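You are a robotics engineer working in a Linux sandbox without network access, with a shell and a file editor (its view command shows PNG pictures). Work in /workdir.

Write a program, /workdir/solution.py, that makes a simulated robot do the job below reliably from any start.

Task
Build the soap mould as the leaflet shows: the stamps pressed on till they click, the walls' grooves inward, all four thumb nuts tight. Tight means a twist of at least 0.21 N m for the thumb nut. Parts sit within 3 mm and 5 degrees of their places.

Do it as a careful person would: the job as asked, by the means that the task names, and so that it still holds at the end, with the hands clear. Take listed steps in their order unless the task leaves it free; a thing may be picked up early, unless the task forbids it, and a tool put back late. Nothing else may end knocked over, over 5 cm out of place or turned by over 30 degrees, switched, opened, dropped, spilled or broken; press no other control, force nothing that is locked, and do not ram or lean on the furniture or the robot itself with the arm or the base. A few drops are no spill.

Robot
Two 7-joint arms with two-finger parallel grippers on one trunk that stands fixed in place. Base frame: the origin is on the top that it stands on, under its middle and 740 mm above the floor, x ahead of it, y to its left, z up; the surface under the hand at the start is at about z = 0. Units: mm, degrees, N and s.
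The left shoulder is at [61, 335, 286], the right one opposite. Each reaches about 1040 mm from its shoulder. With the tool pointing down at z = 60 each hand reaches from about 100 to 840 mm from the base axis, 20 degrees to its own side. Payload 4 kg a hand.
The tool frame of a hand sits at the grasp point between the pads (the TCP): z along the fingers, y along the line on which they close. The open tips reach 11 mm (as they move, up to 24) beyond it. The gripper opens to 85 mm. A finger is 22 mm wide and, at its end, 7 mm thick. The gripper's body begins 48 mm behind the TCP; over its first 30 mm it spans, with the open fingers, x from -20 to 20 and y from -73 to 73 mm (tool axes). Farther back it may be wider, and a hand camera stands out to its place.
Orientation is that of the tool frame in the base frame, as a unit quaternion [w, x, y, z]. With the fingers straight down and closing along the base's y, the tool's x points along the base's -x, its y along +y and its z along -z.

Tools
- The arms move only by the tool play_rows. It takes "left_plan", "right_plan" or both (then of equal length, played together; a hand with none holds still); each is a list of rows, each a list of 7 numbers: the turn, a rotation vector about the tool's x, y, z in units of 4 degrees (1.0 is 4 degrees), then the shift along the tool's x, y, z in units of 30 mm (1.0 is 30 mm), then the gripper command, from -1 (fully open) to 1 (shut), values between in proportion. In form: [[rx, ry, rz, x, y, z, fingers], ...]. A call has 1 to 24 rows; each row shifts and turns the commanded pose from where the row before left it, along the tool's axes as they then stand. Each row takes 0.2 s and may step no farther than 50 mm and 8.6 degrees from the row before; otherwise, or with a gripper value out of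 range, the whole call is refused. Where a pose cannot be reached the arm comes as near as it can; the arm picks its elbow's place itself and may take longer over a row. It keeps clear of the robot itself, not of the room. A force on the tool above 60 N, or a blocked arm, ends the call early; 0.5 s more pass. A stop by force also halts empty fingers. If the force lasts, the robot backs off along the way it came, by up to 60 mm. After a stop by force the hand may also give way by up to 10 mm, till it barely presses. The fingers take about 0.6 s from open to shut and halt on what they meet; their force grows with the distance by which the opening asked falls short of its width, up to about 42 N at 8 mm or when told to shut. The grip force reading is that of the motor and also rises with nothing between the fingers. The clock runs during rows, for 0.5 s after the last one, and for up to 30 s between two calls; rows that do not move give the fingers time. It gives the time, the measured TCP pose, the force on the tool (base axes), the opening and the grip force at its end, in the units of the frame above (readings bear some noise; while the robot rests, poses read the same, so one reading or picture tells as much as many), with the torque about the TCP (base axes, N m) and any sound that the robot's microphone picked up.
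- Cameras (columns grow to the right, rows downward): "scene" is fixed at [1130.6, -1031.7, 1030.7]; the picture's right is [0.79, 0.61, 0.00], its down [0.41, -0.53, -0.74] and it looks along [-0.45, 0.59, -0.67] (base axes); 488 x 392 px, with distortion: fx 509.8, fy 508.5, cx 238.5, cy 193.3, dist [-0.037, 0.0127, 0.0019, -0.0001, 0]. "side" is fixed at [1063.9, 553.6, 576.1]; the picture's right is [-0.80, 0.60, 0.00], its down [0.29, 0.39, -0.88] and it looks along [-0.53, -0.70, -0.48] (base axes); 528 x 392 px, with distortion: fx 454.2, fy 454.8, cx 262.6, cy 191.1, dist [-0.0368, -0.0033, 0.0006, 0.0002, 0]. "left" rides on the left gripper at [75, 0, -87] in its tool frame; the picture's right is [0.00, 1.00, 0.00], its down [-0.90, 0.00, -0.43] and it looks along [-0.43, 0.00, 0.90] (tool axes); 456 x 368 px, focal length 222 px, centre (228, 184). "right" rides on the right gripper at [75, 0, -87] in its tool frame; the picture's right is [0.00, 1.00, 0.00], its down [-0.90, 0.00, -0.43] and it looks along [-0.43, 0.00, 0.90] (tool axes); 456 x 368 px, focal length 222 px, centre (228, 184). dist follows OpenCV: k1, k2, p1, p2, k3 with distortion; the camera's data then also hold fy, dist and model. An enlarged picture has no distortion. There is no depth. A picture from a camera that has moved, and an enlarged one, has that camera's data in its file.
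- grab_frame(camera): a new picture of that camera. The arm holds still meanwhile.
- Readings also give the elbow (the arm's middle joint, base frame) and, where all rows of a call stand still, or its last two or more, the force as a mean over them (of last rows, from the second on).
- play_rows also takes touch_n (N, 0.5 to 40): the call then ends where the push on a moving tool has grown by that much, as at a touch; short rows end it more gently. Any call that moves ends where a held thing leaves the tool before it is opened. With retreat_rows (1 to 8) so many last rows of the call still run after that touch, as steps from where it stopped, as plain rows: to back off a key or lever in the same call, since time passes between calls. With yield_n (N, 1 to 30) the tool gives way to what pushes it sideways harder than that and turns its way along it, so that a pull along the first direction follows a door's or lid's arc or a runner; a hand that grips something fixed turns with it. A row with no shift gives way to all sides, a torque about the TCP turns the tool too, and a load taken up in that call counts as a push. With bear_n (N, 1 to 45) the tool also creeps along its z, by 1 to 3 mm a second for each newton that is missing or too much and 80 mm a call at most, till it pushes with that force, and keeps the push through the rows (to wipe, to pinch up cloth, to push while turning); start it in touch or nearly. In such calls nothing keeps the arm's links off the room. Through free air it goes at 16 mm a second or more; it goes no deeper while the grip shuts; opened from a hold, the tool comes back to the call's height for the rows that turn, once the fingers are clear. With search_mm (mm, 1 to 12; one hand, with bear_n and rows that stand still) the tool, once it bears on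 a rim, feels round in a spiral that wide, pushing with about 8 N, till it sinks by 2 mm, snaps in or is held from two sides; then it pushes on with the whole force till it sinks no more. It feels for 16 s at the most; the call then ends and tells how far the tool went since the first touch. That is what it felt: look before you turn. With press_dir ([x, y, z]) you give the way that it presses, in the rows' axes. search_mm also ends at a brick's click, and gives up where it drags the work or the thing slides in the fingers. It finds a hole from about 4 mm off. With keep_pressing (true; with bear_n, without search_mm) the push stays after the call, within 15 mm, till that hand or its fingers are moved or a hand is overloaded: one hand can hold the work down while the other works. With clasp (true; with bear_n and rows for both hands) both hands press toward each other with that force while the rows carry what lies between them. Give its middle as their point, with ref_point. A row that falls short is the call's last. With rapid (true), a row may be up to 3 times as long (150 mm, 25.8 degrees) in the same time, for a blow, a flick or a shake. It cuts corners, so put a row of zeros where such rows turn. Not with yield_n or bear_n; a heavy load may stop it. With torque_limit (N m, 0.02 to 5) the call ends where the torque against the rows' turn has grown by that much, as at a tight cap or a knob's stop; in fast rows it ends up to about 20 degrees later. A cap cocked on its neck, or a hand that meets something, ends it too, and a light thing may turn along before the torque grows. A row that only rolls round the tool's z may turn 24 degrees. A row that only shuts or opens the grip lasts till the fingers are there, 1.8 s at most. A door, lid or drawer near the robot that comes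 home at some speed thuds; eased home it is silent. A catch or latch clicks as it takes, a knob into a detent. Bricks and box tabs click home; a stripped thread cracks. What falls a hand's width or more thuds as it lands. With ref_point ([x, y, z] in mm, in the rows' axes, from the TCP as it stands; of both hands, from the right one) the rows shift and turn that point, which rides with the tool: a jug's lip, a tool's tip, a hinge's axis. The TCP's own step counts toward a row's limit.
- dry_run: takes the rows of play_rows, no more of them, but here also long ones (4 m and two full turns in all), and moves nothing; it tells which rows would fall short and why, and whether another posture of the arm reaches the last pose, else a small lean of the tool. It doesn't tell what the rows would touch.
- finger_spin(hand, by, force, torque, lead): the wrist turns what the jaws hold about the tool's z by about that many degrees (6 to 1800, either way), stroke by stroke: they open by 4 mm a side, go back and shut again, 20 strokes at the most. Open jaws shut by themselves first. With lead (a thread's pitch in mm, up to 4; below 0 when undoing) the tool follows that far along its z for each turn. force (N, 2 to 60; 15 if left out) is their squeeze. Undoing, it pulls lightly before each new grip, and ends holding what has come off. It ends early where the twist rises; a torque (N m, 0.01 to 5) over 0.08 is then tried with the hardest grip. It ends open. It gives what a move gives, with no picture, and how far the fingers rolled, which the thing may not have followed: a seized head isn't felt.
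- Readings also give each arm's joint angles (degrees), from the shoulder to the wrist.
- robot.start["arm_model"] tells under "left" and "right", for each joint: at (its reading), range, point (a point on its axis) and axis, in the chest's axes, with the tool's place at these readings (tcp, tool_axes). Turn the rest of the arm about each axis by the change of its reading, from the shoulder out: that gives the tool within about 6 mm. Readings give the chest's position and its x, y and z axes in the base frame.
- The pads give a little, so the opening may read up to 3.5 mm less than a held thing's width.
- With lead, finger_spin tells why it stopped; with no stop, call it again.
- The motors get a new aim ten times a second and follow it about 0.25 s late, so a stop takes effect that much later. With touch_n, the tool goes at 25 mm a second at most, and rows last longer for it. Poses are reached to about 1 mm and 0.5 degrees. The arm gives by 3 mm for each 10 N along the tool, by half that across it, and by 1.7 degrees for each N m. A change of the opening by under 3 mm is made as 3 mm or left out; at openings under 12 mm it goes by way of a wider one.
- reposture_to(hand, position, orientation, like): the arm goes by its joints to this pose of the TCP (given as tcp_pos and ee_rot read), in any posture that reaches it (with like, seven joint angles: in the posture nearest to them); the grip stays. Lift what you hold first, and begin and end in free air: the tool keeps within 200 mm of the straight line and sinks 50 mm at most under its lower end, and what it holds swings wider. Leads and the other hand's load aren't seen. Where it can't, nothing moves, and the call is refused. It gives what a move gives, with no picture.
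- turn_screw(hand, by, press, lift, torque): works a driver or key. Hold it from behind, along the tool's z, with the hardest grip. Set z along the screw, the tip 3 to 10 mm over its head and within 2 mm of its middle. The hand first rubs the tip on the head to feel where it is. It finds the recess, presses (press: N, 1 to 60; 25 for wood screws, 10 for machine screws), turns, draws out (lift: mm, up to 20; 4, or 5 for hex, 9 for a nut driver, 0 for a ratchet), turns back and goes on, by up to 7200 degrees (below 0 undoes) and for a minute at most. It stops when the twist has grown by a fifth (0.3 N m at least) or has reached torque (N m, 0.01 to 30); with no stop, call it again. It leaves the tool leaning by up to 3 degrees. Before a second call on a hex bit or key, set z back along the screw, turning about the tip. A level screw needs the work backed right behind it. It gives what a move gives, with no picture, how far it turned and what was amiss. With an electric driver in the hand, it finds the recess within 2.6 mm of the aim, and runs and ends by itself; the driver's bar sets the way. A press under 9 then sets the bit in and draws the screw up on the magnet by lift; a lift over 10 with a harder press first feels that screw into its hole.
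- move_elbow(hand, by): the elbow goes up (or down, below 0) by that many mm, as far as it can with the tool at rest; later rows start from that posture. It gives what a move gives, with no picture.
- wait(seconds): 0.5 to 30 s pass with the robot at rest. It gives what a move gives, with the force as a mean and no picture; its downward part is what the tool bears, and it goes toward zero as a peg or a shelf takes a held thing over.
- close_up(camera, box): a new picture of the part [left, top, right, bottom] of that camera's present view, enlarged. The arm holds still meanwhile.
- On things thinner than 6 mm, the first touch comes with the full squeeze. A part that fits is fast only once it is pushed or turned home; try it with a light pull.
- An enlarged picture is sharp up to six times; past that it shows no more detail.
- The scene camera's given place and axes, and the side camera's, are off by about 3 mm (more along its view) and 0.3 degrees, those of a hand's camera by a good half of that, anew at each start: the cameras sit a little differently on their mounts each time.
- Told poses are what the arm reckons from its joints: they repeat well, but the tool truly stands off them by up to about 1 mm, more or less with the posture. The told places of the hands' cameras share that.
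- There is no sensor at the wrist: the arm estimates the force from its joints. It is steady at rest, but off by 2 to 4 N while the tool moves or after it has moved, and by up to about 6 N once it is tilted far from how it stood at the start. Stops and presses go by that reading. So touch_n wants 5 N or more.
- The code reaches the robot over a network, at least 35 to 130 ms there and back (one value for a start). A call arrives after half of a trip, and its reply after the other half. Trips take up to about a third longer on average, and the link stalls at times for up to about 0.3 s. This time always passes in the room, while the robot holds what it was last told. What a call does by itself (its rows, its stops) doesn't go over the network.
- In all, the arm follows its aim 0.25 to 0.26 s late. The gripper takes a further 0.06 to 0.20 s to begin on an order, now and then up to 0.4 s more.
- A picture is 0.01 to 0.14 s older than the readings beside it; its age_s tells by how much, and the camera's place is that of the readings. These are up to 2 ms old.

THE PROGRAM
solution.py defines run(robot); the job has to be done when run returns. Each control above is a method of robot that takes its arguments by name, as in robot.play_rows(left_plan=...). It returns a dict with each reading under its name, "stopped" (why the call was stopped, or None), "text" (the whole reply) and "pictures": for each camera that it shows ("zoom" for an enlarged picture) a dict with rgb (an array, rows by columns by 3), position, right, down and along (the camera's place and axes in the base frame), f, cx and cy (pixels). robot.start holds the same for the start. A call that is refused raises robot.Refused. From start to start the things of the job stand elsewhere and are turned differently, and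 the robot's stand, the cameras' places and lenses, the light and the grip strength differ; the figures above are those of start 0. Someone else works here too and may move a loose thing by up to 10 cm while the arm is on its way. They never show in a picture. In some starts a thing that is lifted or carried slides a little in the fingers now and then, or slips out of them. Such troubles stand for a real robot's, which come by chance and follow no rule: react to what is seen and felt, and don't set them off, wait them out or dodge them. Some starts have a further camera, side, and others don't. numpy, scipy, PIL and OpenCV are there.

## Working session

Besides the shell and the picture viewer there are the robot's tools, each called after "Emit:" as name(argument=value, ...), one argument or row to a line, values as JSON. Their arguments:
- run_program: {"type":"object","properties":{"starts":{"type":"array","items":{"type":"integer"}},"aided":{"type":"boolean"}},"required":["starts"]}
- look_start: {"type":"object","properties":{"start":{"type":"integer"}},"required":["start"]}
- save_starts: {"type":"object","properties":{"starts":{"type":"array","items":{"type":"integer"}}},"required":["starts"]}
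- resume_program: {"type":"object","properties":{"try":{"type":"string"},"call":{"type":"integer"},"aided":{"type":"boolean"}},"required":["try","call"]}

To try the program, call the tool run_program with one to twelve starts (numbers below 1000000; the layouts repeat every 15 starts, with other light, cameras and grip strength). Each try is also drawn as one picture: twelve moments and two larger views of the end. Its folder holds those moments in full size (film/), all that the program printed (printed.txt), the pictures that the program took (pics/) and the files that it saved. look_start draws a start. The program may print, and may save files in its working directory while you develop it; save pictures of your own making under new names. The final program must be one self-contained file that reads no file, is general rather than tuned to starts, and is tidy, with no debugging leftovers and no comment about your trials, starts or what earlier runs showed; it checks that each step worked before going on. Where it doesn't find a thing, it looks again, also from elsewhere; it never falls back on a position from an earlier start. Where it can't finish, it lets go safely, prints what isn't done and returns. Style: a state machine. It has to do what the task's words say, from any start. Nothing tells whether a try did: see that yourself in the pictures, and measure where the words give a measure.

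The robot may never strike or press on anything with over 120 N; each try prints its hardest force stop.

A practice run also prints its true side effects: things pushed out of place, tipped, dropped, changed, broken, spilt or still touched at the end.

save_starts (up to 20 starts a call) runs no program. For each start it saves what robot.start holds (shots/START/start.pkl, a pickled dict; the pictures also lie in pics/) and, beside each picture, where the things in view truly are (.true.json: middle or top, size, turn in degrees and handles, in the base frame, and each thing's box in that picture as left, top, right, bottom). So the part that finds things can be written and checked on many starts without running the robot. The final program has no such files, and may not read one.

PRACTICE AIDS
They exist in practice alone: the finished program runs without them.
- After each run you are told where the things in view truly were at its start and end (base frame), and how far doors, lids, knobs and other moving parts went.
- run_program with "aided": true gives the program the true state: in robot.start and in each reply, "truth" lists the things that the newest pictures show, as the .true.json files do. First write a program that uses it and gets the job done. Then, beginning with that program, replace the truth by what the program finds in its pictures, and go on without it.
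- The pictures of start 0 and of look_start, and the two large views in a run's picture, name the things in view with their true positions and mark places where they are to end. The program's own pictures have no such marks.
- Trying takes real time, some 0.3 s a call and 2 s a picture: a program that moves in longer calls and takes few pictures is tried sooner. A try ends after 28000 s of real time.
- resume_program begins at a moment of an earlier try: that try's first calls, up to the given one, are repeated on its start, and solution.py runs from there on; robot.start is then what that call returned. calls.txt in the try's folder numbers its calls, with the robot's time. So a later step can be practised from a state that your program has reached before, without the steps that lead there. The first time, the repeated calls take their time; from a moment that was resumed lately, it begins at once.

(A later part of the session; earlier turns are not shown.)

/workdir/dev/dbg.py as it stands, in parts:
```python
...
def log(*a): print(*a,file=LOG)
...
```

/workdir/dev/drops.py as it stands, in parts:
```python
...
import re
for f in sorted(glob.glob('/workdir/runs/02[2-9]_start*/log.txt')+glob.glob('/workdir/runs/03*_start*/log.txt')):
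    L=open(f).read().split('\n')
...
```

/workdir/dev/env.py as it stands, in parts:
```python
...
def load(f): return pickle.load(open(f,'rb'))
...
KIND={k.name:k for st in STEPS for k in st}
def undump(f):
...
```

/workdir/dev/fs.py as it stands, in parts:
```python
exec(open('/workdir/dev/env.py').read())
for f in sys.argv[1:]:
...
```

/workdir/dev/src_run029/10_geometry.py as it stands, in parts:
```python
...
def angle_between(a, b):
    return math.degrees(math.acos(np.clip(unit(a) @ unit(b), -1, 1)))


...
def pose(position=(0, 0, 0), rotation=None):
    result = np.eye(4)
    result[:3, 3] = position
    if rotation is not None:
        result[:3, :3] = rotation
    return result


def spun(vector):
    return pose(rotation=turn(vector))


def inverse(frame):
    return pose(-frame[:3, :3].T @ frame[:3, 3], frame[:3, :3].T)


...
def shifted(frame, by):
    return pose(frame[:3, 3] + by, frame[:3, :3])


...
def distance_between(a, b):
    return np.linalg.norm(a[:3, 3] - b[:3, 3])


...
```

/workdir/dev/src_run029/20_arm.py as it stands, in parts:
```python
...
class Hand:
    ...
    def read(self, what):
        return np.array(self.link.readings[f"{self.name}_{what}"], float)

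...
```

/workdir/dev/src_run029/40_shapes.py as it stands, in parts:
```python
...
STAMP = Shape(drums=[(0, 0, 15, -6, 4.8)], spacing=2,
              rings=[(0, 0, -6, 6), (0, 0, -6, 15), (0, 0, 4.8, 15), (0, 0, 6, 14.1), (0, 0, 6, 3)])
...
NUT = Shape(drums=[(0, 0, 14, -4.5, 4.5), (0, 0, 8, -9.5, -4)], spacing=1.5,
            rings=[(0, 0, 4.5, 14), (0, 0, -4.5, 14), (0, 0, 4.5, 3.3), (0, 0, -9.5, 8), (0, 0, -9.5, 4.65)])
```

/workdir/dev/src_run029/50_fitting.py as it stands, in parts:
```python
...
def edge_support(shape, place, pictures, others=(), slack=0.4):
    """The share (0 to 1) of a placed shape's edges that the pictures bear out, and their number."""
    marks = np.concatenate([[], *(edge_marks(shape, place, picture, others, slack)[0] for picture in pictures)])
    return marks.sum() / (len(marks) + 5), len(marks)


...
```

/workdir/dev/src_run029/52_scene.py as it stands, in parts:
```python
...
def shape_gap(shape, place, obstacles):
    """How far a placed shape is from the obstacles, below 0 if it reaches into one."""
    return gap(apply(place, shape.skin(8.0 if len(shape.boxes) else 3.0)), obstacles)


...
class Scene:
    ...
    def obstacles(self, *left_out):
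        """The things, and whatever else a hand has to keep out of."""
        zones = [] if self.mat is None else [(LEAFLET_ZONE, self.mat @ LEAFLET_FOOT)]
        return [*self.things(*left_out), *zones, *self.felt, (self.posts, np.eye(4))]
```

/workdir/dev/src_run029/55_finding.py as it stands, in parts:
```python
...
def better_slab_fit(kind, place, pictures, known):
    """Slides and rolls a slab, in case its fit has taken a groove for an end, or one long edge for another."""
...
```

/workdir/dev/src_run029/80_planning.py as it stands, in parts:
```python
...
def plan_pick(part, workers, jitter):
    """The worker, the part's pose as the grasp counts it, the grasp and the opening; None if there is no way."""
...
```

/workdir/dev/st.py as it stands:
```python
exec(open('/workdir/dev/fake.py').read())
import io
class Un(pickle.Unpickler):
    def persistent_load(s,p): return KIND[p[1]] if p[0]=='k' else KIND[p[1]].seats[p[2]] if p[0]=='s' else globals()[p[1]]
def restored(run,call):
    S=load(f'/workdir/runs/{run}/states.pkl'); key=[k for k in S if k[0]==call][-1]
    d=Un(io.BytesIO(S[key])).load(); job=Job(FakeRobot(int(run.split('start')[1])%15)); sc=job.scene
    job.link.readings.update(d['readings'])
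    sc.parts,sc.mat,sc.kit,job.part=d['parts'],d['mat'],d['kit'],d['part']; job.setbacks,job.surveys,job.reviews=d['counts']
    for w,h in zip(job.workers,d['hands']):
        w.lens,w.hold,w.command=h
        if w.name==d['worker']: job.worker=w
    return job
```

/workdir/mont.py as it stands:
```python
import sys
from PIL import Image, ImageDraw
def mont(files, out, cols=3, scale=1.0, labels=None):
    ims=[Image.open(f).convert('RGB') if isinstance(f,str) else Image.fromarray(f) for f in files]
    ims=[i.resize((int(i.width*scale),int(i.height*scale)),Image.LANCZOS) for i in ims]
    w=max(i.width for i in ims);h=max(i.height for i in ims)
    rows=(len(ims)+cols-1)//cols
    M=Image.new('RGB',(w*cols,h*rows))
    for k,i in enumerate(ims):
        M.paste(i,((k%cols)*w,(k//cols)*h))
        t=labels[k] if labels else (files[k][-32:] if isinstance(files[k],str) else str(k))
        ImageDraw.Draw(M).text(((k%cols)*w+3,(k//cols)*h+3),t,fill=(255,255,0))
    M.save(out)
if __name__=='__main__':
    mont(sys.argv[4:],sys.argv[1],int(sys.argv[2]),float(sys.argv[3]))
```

View /workdir/runs/029_start108/film.png

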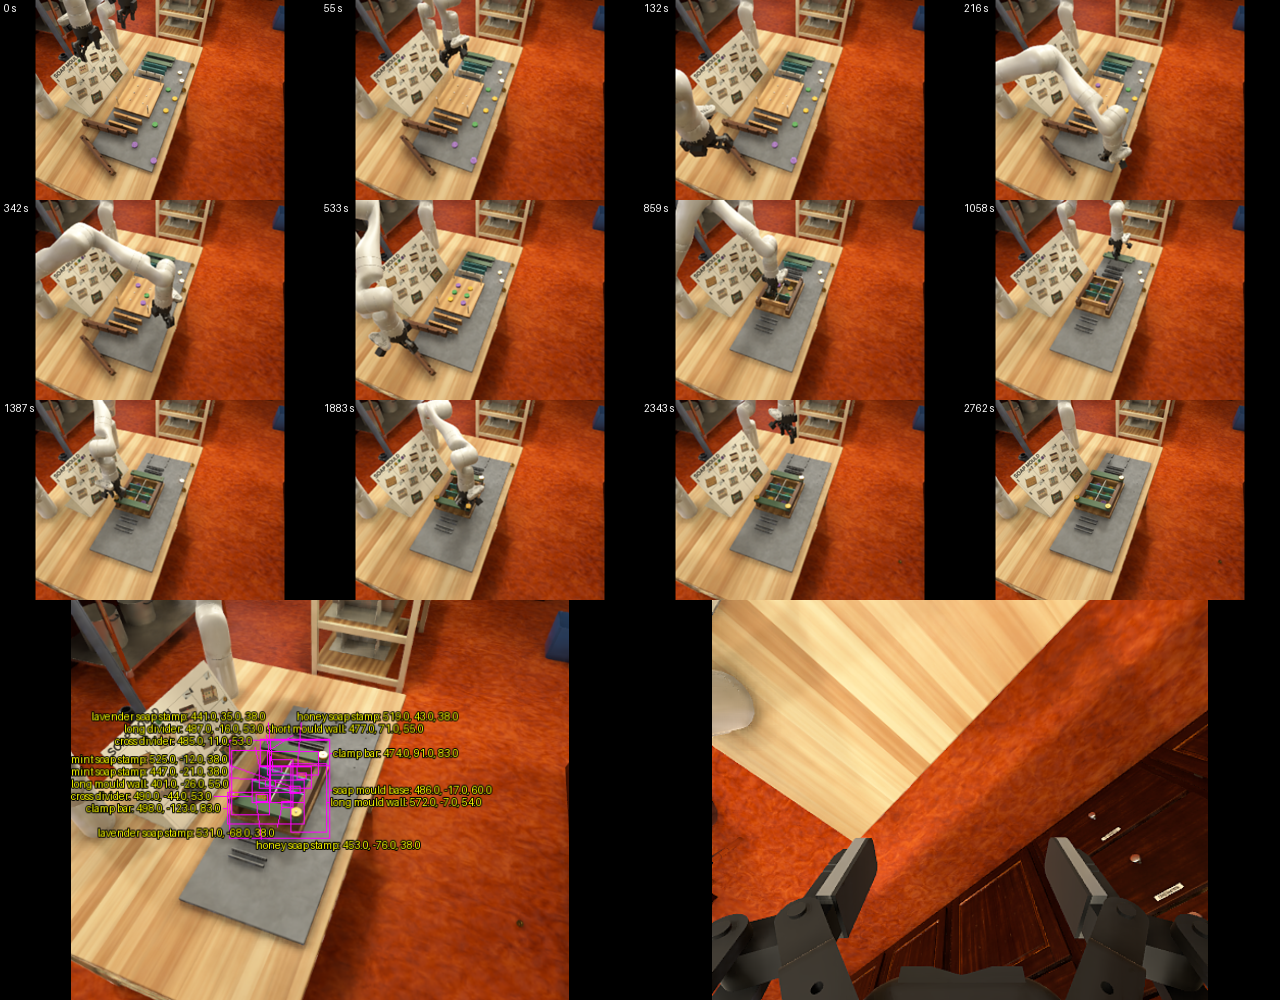

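```bash
cd /workdir && R=runs/029_start117; python3 mont.py v/a.png 3 1.2 $R/d150_insp.jpg $R/d152_insp.jpg $R/d153_insp.jpg $R/d159_insp.jpg $R/d161_insp.jpg $R/d163_aim_at.jpg; grep -v "stops so far: 1, the hardest at 60 N $" $R/log.txt | sed -n 250,285p | cut -c1-200
```

```text
  SETBACK the fingers missed the short wall
[591 t1092 r2754 c371] recover short wall right
[597 t1103 r2772 c371] survey short wall right
    find_kit_again d[164, 165] support 0.72/0 [-0.   0.1 -0. ] tilt 0 yaw -0.1
    search_seats d[166, 167] support 0.11/0 [-0.2 86.6 55.6] tilt 0 yaw -179.8
    found 6 of 6 short w [ 249. -165.    7.] 89; clamp b [  1. 364.  30.] 180; clamp b [  1. 301.  30.] 179; cross d [  2. 250.  35.] 1; cross d [  2. 210.  35.] 1; long di [  3. 171.  31.] 179
    found 4 of 4 thumb n [230.  -6.  10.] 33; thumb n [153.   7.  24.] 3; thumb n [229. 132.  13.] 37; thumb n [241. 358.  12.] 90
[628 t1148 r2898 c434] inspect short wall left
    inspect d[169, 170, 171, 172] short wall 0.91 [ 247.3 -163.8    6. ] tilt 90 yaw -87.9
[636 t1190 r2943 c435] pick short wall right
    pick ('right', 'grasp [ 64.  -23.5   0. ] from 90 w45 c42', 'open', np.float64(52.0), 'lean', 0)
    aim_at d[173] support 0.93/99 [ 247.6 -164.1    5.6] tilt 90 yaw -87.9
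[643 t1203 r2960 c436] carry short wall right
      held d174 0.70 0.5  
[644 t1203 r2961 c436] hand_over short wall right
    meet grasp [ 4.   0.  27.5] from 0 w12 c0 ('[  0. 130. 200.] tilt 56 yaw 1.4', array([38.45, 55.84]))
      held d175 0.86 0.2  
    aim_at d[176] support 0.82/123 [  0.1 132.1 199.5] tilt 57 yaw 1.9
    aim_at d[177] support 0.82/118 [  0.  132.3 199. ] tilt 57 yaw 1.8
[659 t1235 r3011 c437] carry short wall left
      held d178 0.68 0.3  
[660 t1235 r3013 c438] insert short wall left
      held d179 0.79 1.3 [-0.   0.7  0.5] 
    look_at_mould d[180] support 0.74/0 [-0.5  1.7 -0.3] tilt 0 yaw 0.0
    fitted [-0.74  0.61 -0.04] [[0.5, -0.1, 0.0], [0.5, 0.5, -0.1], [-0.7, -0.7, -0.1]]
      held d181 0.85 1.5 [-0.   1.3  0.2] 
      held d182 0.85 1.5 [0.1 1.3 0.1] 
    enter True 0.0 [-5.56 -5.26] [ 0.31  0.29 -5.41  0.13 -0.1   0.07] [ 0.1  0.4 -1. ]
    lower True [0.12 0.41 0.9  0.13 0.02 0.02] [-1.6 -0.8  1.6]
[675 t1261 r3058 c440] confirm short wall left
    kit d[183, 184] support 0.78/0 [ 0.2 -0.3 -0.7] tilt 0 yaw -0.0
    confirm d[185, 186] support 0.83/0 [-0.2 87.7 54.2] tilt 0 yaw -179.9
[682 t1267 r3067 c441] inspect long divider left
    inspect d[187, 188] long divider 0.78 [  1.7 170.4  35.5] tilt 1 yaw -0.1
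[687 t1275 r3078 c441] pick long divider left
    pick ('left', 'grasp [ 4.  0. 26.] from 0 w4 c0', 'open', np.float64(20.0), 'lean', 1)
```

View /workdir/v/a.png

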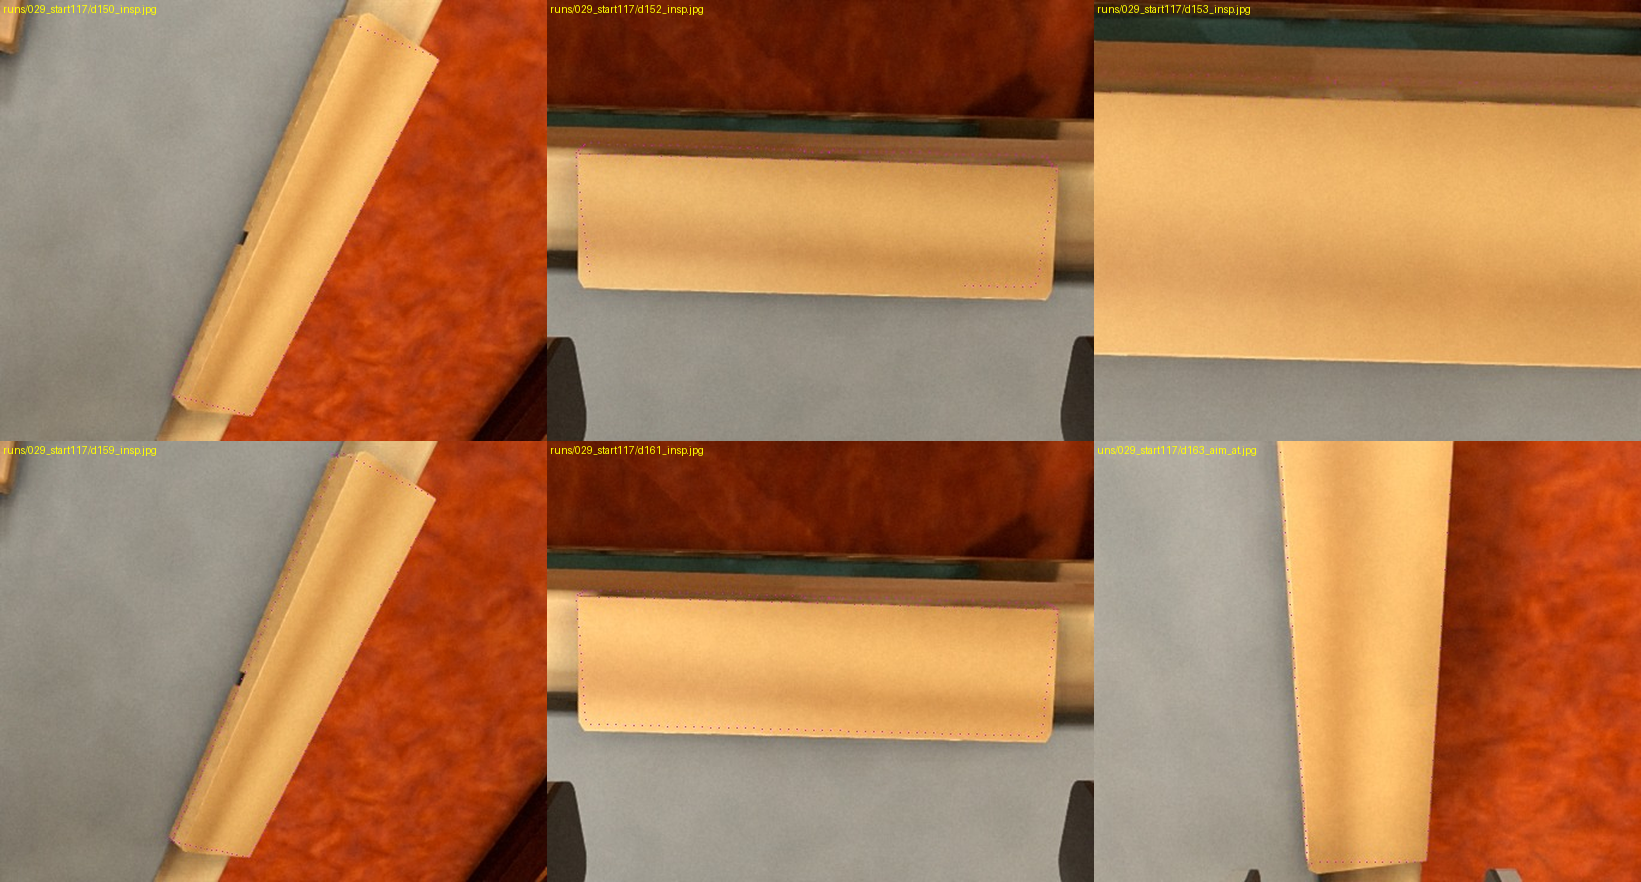

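```bash
cd /workdir && grep -n "^def fit_slab" -B1 -A42 src/55_finding.py; grep -n "^def best_fit" -A10 src/55_finding.py;  grep -n "^def likeliest_places" -A22 src/55_finding.py; grep -n "empty" src/*.py
```

```text
177-
178:def fit_slab(kind, guess, pictures, others, ways=1):
179-    """Fits a slab to the pictures, in so many of the ways round that it could lie. Gives its edge support and pose."""
180-    def ranked(place, slack):
181-        fits = [(edge_support(kind.shape, way, pictures, others, slack)[0], way) for way in place @ HALF_TURNS]
182-        return sorted(fits, key=lambda fit: -fit[0])
183-
184-    def refined(place):
185-        for reach, slack in ((3, 0.75), (1.5, 0.4)):
186-            place = fit_edges(kind.shape, place, pictures, others, reach, (5, 3, 3, 6, 2, 2), rounds=5)
187-            support, place = ranked(place, slack)[0]
188-        return support, place
189-
190-    return max((refined(place) for _, place in ranked(guess, 1.5)[:ways]), key=lambda fit: fit[0])
191-
192-
193-def right_way_up(kind, place, pictures, others):
194-    """The pose, turned over if the pictures show the part's cue on its other side, or if either side may be up."""
195-    def evidence(option):
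196-        return sum((edge_marks(kind.cue, option, picture, others, 0.5)[0] - chance).sum() for picture in pictures)
197-
198-    if kind.cue is None:
199-        return max((place @ twin for twin in kind.twins), key=lambda option: option[2, 2])
200-    chance = 0.52 if kind.is_round else 0.32
201-    return max(place, place @ pose(Z * (kind.shape.low + kind.shape.high)) @ HALF_TURNS[1], key=evidence)
202-
203-
204-def views_of(point, pictures, margin=-40):
205-    return [picture for picture in pictures if picture.holds(picture.project(point)[0], margin)]
206-
207-
208-def slab_score(kind, place, pictures, known):
209-    """How far edges, colour and the way it lies speak for a slab at this place."""
210-    views = views_of(place[:3, 3], pictures)
211-    support, count = edge_support(kind.shape, place, views, known, 0.8)
212-    support *= count / (count + 60) * likelihood(kind.shape.high, place[None])[0] ** 0.25
213-    return support + 0.5 * min(colour_share(kind, place, views, known), 0.8)
214-
215-
216-def first_slab_fits(wanted, pictures, mat, known):
217-    """Fits (score, kind and pose) for the slabs wanted, from the likeliest edges in the pictures."""
218-    for kind, lines in slab_lines([kind for kind in SLABS if wanted[kind]], pictures, mat, known).items():
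219-        guesses, tried = [slab_guess(kind, a, b, views_of((a + b) / 2, pictures)) for a, b in lines], []
220-        for score, guess in sorted(guesses, key=lambda guess: -guess[0]):
427:def best_fit(shape, guesses, pictures, others, doubt, slack):
428-    """The edge support and pose of the best of the fits that start from the guesses."""
429-    places = [fit_edges(shape, guess, pictures, others, reach, doubt) for guess in guesses for reach in (1.2, 2.5)]
430-    return max(((edge_support(shape, place, pictures, others, slack)[0], place) for place in places),
431-               key=lambda fit: fit[0])
432-
433-
434-def fit_base(kit, riders, pictures, others):
435-    """Where the base is that was near this pose, with the riders (shapes and their seats) on it: support and pose.
436-
437-    Walls hide most of its edges and resemble the rest, so it is fitted with the riders first, and then alone.
415:def likeliest_places(shape, places, shifts, pictures, others=()):
416-    """The likeliest few of the poses of a shape, each moved by that of the shifts which suits it best."""
417-    scores = np.zeros((len(places), len(shifts)))
418-    for picture in pictures:
419-        coarse = picture.coarse(np.mean(places, 0)[:3, 3], 1 / np.linalg.norm(shifts[1] - shifts[0]))
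420-        for place, score in zip(places, scores):
421-            points, tangents = seen_edges(shape, place, picture, others)
422-            ways = edge_ways(points, tangents, place, coarse)
423-            score += coarse.marks(coarse.project(apply(place, points) + shifts[:, None])[0], ways) @ even_weights(ways)
424-    return [shifted(places[index], shifts[scores[index].argmax()]) for index in np.argsort(-scores.max(1))[:5]]
425-
426-
427-def best_fit(shape, guesses, pictures, others, doubt, slack):
428-    """The edge support and pose of the best of the fits that start from the guesses."""
429-    places = [fit_edges(shape, guess, pictures, others, reach, doubt) for guess in guesses for reach in (1.2, 2.5)]
430-    return max(((edge_support(shape, place, pictures, others, slack)[0], place) for place in places),
431-               key=lambda fit: fit[0])
432-
433-
434-def fit_base(kit, riders, pictures, others):
435-    """Where the base is that was near this pose, with the riders (shapes and their seats) on it: support and pose.
436-
437-    Walls hide most of its edges and resemble the rest, so it is fitted with the riders first, and then alone.
src/52_scene.py:47:    and empty the points where a close look did not find the part that was expected.
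src/52_scene.py:54:        self.parts, self.felt, self.empty = [], [], []
src/55_finding.py:250:def mistrust(place, empty):
src/55_finding.py:252:    return 0.12 * sum(np.linalg.norm(place[:3, 3] - point) < 15 for point in empty)
src/55_finding.py:255:def find_slabs(wanted, pictures, mat, known, empty):
src/55_finding.py:261:        fits = [(score - mistrust(place, empty), kind, place) for score, kind, place in fits]
src/55_finding.py:377:def find_rounds(wanted, pictures, mat, known, empty):
src/55_finding.py:387:                fits = distinct([*fits, (score + 2 * strength - mistrust(place, empty), kind, place)], count)
src/90_job.py:116:            for kind, place in find(wanted, pictures, scene.mat, scene.things(), scene.empty):
src/90_job.py:218:            self.scene.empty.append(part.place[:3, 3])
```

```bash
cd /workdir && sed -n 216,272p src/55_finding.py; grep -n "def coarse" -A14 src/30_picture.py; grep -h "inspect d" runs/02[4-9]_start*/log.txt | grep -v "stamp\|nut" | sed -E 's/.*\] ([a-z]+ [a-z]+) ([0-9.]+) .*/\1 \2/' | python3 -c "
import sys,collections,numpy as np
D=collections.defaultdict(list)
for l in sys.stdin:
    a=l.split(); D[a[0]+a[1]].append(float(a[2]))
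for k,v in D.items(): print(k,len(v),np.sort(v)[:14],np.median(v))"
```

```text
def first_slab_fits(wanted, pictures, mat, known):
    """Fits (score, kind and pose) for the slabs wanted, from the likeliest edges in the pictures."""
    for kind, lines in slab_lines([kind for kind in SLABS if wanted[kind]], pictures, mat, known).items():
        guesses, tried = [slab_guess(kind, a, b, views_of((a + b) / 2, pictures)) for a, b in lines], []
        for score, guess in sorted(guesses, key=lambda guess: -guess[0]):
            if score > 0.3 and len(tried) < 8 + 6 * wanted[kind] and all(distance_between(guess, p) > 4 for p in tried):
                tried.append(guess)
                _, place = fit_slab(kind, guess, views_of(guess[:3, 3], pictures), [(RACKS, mat)])
                yield slab_score(kind, place, pictures, known), kind, place


def better_slab_fit(kind, place, pictures, known):
    """Slides and rolls a slab, in case its fit has taken a groove for an end, or one long edge for another."""
    views, fit = views_of(place[:3, 3], pictures), (slab_score(kind, place, pictures, known), kind, place)
    sliding = HALF_TURNS, grid(np.arange(kind.shape.low[0], kind.shape.high[0], 1.4), 0, 0)
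    rolling = [spun(X * roll) for roll in range(0, 360, 9)], grid(0, *[np.linspace(-10.5, 10.5, 15)] * 2)
    for turns, shifts in (sliding, rolling, sliding):
        for guess in likeliest_places(kind.shape, fit[2] @ turns, shifts @ fit[2][:3, :3].T, views, known)[:3]:
            _, place = fit_slab(kind, guess, views, known)
            fit = max(fit, (slab_score(kind, place, pictures, known), kind, place), key=lambda fit: fit[0])
    return fit


def clash(shape, place, solids, alike, pictures):
    """How strongly it speaks against a placed slab that it reaches into solids, or is seen in line with its like.

    Above 1, that is more than the error of a fit explains.
    """
    core = apply(place, shape.skin(8.0) * (1, 0.3, 0.85))
    within = np.min([other.distance(apply(inverse(where), core)) for other, where in solids], 0) < 0
    in_line = np.concatenate([[0], *(p.misses(2 * core - p.eye, alike)[~p.misses(core)] for p in pictures)])
    return max(within.mean() / 0.2, in_line.mean() / 0.55)


def mistrust(place, empty):
    """What a fit's score loses for lying where close looks have found nothing."""
    return 0.12 * sum(np.linalg.norm(place[:3, 3] - point) < 15 for point in empty)


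def find_slabs(wanted, pictures, mat, known, empty):
    """Poses for the slabs wanted (a count for each kind), as a list of kind and pose.

    Clear fits are taken as they are. For what is lacking then, the others get a second chance.
    """
    def eligible(fits, least_score, most_clash):
        fits = [(score - mistrust(place, empty), kind, place) for score, kind, place in fits]
        for score, kind, place in sorted(fits, key=lambda fit: -fit[0]):
            placed = [(other.shape, where) for other, where in found]
            alike = [(shape, where) for shape, where in placed if shape is kind.shape]
            if (score > least_score and len(alike) < wanted[kind]
                    and clash(kind.shape, place, [*known, *placed], alike, pictures) < most_clash):
                yield kind, place

    found, fits = [], list(first_slab_fits(wanted, pictures, mat, known))
    for find in eligible(fits, 1.0, 1):
        found.append(find)
    fits = [better_slab_fit(kind, place, pictures, known) for kind, place in eligible(fits, 0.4, 2)]
56:    def coarse(self, point, scale):
57-        """A smaller copy that has so many pixels to a mm at the point."""
58-        factor = min(scale * np.linalg.norm(point - self.eye) / self.focal, 1.0)
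59-        data = {key: self.data[key] * factor for key in ("f", "cx", "cy")}
60-        data["rgb"] = cv2.resize(self.rgb, None, fx=factor, fy=factor, interpolation=cv2.INTER_AREA)
61-        return Picture(self.data | data, self.lens, self.reading, self.opening)
62-
63-    @property
64-    def camera(self):
65-        return self.told @ self.lens.fix
66-
67-    @property
68-    def tool(self):
69-        """The tool's pose, which the camera's data give more finely than the arm's reading."""
70-        return self.told @ inverse(self.lens.mount)
longwall 109 [0.77 0.79 0.8  0.81 0.82 0.82 0.83 0.84 0.84 0.84 0.84 0.85 0.85 0.85] 0.88
shortwall 101 [0.52 0.56 0.57 0.76 0.78 0.81 0.81 0.83 0.83 0.85 0.86 0.87 0.87 0.88] 0.92
longdivider 51 [0.57 0.7  0.71 0.71 0.72 0.73 0.73 0.76 0.76 0.76 0.77 0.77 0.78 0.78] 0.81
crossdivider 111 [0.68 0.68 0.68 0.77 0.79 0.79 0.8  0.8  0.81 0.81 0.82 0.82 0.82 0.83] 0.87
clampbar 94 [0.72 0.72 0.73 0.73 0.74 0.75 0.76 0.76 0.78 0.78 0.79 0.79 0.79 0.79] 0.84
```

```bash
cd /workdir && cat > /tmp/i1.py <<'EOF'
exec(open('/workdir/dev/env.py').read())
import re
for lg in sorted(glob.glob('/workdir/runs/02[2-9]_start*/log.txt')):
    for l in open(lg):
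        m=re.search(r'inspect d\[.*?(\d+)\] (\w+ \w+) ([\d.]+)',l)
        if m and not KIND[m.group(2)].is_round and float(m.group(3))<0.735:
            f=lg.replace('log.txt',f'p{int(m.group(1)):03d}_insp.pkl')
            try: d=undump(f)
            except Exception as e: print(f,e); continue
            k,P,oth=d['kind'],d['pictures'],[tuple(x) for x in d['others']]; s,T=d['result']
            t=time.time(); _,_,T2=better_slab_fit(k,T,P,oth); s2=edge_support(k.shape,T2,P,oth)[0]
            print(f[14:],k.name,round(s,2),round(s2,2),round(distance_between(T,T2),1),round(angle_between(T[:3,2],Z)),round(angle_between(T2[:3,2],Z)),round(time.time()-t,1))
EOF
timeout 570 python3 -u /tmp/i1.py
```

```text
022_start37/p115_insp.pkl long divider 0.73 0.72 0.5 0 2 1.9
022_start38/p221_insp.pkl clamp bar 0.65 0.65 0.0 1 1 1.9
022_start41/p134_insp.pkl long divider 0.7 0.67 0.0 1 1 1.9
022_start41/p156_insp.pkl long divider 0.67 0.64 0.2 1 1 1.8
022_start44/p150_insp.pkl long divider 0.31 0.52 14.6 79 26 1.7
023_start49/p117_insp.pkl long divider 0.29 0.56 17.1 75 26 1.9
024_start66/p118_insp.pkl long divider 0.7 0.79 3.5 9 1 1.9
024_start68/p185_insp.pkl clamp bar 0.72 0.72 0.0 179 179 2.0
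024_start72/p111_insp.pkl long divider 0.71 0.71 0.0 0 0 1.9
026_start92/p153_insp.pkl long divider 0.73 0.8 1.2 3 0 1.9
026_start92/p161_insp.pkl long divider 0.73 0.74 0.6 1 1 1.9
026_start93/p155_insp.pkl long divider 0.71 0.71 0.0 0 0 1.9
027_start103/p209_insp.pkl cross divider 0.68 0.83 2.2 52 57 1.7
027_start103/p223_insp.pkl cross divider 0.68 0.86 2.2 52 57 1.7
027_start103/p230_insp.pkl cross divider 0.68 0.82 4.2 68 57 1.6
027_start86/p218_insp.pkl clamp bar 0.72 0.72 0.0 1 179 2.0
027_start98/p209_insp.pkl clamp bar 0.73 0.73 0.0 179 179 2.1
027_start99/p162_insp.pkl long divider 0.57 0.79 4.2 3 0 1.8
029_start115/p135_insp.pkl long divider 0.72 0.72 0.0 0 0 1.9
029_start117/p142_insp.pkl short wall 0.56 0.9 3.3 172 0 3.2
029_start117/p153_insp.pkl short wall 0.57 0.85 7.3 92 110 2.9
029_start117/p162_insp.pkl short wall 0.52 0.87 4.7 98 110 2.9
029_start118/p237_insp.pkl clamp bar 0.73 0.73 0.0 179 179 2.0
```

```bash
cd /workdir && grep -n "^\[.*thumb nut" runs/029_start109/log.txt | head -30 | cut -c1-60; cat > /tmp/n1.py <<'EOF'
exec(open('/workdir/dev/st.py').read())
S=load('/workdir/runs/029_start109/states.pkl'); c=[k[0] for k in S if k[1]=='inspect'][-2]
job=restored('029_start109',c); part=job.part; print(part.kind.name, STAMP.low, STAMP.high, NUT.low,NUT.high)
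rng=np.random.default_rng(0); obs=job.scene.obstacles(part); n=0
for cell in [(39,0),(39,56),(-39,-56),(-39,0)]:
  for tilt,dx in [(0,3),(180,3),(25,22),(155,22),(90,26),(270,26)]:
    T=job.scene.kit@pose((cell[0]+dx*rng.choice([-1,1])*1.0,cell[1]+rng.uniform(-8,8),80))
    s=np.sign((inverse(job.scene.kit)@T)[0,3]-cell[0]); T=T@spun(Y*tilt*s)
    while shape_gap(NUT,T,obs[3:4]+[o for o in obs if o[0] is STAMP])>0.2: T=shifted(T,-Z*0.5)
    part.place=T; r=plan_pick(part,job.workers,job.jitter)
    print(cell,tilt,(inverse(job.scene.kit)@T)[:3,3].round(),round(shape_gap(NUT,T,obs),1),r and (r[0].name,r[2].cost,r[3]))
EOF
timeout 570 python3 -u /tmp/n1.py; grep -n "def finger_boxes" -B6 -A32 src/40_shapes.py
```

```text
282:[596 t1039 r2587 c135] inspect thumb nut left
284:[603 t1051 r2605 c137] pick thumb nut left
287:[610 t1067 r2637 c138] carry thumb nut left
289:[611 t1067 r2639 c138] insert thumb nut left
297:[624 t1086 r2698 c141] tighten thumb nut left
302:[637 t1287 r3343 c141] confirm thumb nut left
305:[644 t1293 r3356 c142] inspect thumb nut left
307:[651 t1304 r3373 c144] pick thumb nut left
310:[657 t1319 r3394 c144] carry thumb nut left
312:[658 t1319 r3395 c145] insert thumb nut left
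320:[671 t1337 r3438 c147] tighten thumb nut left
325:[684 t1538 r4110 c148] confirm thumb nut left
328:[691 t1545 r4124 c149] inspect thumb nut left
330:[698 t1557 r4143 c150] pick thumb nut left
333:[704 t1571 r4168 c151] carry thumb nut left
335:[705 t1571 r4169 c151] insert thumb nut left
343:[720 t1593 r4221 c153] tighten thumb nut left
348:[730 t1789 r4750 c154] confirm thumb nut left
351:[737 t1796 r4763 c155] inspect thumb nut left
353:[744 t1809 r4782 c156] pick thumb nut left
356:[751 t1826 r4815 c160] carry thumb nut left
358:[752 t1826 r4816 c160] insert thumb nut left
366:[766 t1845 r4863 c163] tighten thumb nut left
371:[780 t2045 r5479 c163] confirm thumb nut right
374:[787 t2052 r5493 c164] review thumb nut right
375:[787 t2052 r5493 c164] tighten thumb nut right
378:[796 t2079 r5554 c164] confirm thumb nut right
381:[803 t2086 r5566 c165] tighten thumb nut right
384:[812 t2110 r5626 c165] confirm thumb nut right
387:[819 t2118 r5639 c166] tighten thumb nut right
thumb nut [-15. -15.  -6.] [15.  15.   4.8] [-14.  -14.   -9.5] [14.  14.   4.5]
(39, 0) 0 [42. -4. 52.] -0.3 None
(39, 0) 180 [42. -7. 47.] -0.3 None
(39, 0) 25 [17.  5. 50.] 0.1 None
(39, 0) 155 [17.  7. 53.] -0.3 None
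(39, 0) 90 [65.  4. 45.] 0.0 None
(39, 0) 270 [65.  1. 45.] 0.1 None
(39, 56) 0 [42. 61. 52.] -0.3 None
(39, 56) 180 [42. 48. 47.] -0.3 None
(39, 56) 25 [17. 49. 50.] 0.1 None
(39, 56) 155 [61. 60. 53.] -0.3 None
(39, 56) 90 [65. 62. 45.] 0.0 None
(39, 56) 270 [13. 57. 45.] 0.0 None
(-39, -56) 0 [-42. -57.  52.] -0.3 None
(-39, -56) 180 [-42. -64.  47.] -0.3 None
(-39, -56) 25 [-61. -53.  50.] -0.2 None
(-39, -56) 155 [-61. -54.  53.] -0.3 None
(-39, -56) 90 [-65. -58.  45.] 0.1 None
(-39, -56) 270 [-13. -48.  45.] 0.1 None
(-39, 0) 0 [-36.   3.  52.] -0.3 None
(-39, 0) 180 [-36.   2.  47.] -0.3 None
(-39, 0) 25 [-17.  -2.  50.] -0.2 None
(-39, 0) 155 [-17.  -6.  53.] -0.3 None
(-39, 0) 90 [-13.   0.  45.] 0.0 None
(-39, 0) 270 [-13.  -3.  45.] 0.1 None
163-
164-def tip_reach(opening):
165-    """How far the finger tips reach beyond the TCP."""
166-    return -29.4 + 0.935 * math.sqrt(57.15 ** 2 - (opening / 2 - 5.1) ** 2)
167-
168-
169:def finger_boxes(opening):
170-    """Boxes round both fingers in the tool's frame, from the pads back to the knuckles."""
171-    half, tip = opening / 2, tip_reach(opening)
172-    for x, inner, outer, back, front in ((11, half, half + 7, tip - 37.5, tip),
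173-                                         (8, half + 6, half + 13.5, tip - 42, tip - 6.5),
174-                                         (8, half + 6, half + 20, tip - 42, tip - 22),
175-                                         (15, half - 1, half + 35, tip - 60, tip - 39),
176-                                         (19, min(half, 8), 64 + opening / 8, -97, tip - 58)):
177-        yield (-x, inner, back), (x, outer, front)
178-        yield (-x, -outer, back), (x, -inner, front)
179-
180-
181-@functools.cache
182-def jaws_shape(opening):
183-    """What of the hand stands in its own camera's view."""
184-    return Shape([((-20, -45, -100), (20, 45, -52)), *finger_boxes(opening)])
185-
186-
187-@functools.cache
188-def gripper_shape(opening):
189-    """The whole hand with its camera, up to the wrist."""
190-    boxes = [((-20, -45, -100), (20, 45, -48)), ((35, -14, -125), (99, 14, -82)),
191-             ((35, -47, -177), (82, 47, -130)), ((-56, -25, -123), (-31, 25, -82))]
192-    return Shape([*boxes, *finger_boxes(opening)], [(0, 0, 38, -160, -98), (0, 0, 46, -330, -160)])
193-
194-
195-def pad_shape(opening):
196-    """The edges of the finger pads that the hand's own camera sees."""
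197-    half, tip = opening / 2 + 0.13, tip_reach(opening) - 0.1
198-    lines = []
199-    for side in (-1, 1):
200-        lines += [((11, side * (half + y), tip - 35), (11, side * (half + y), tip - 7)) for y in (0, 1.57, 6.64)]
201-        lines += [((-5, side * half, tip), (5, side * half, tip)),
```

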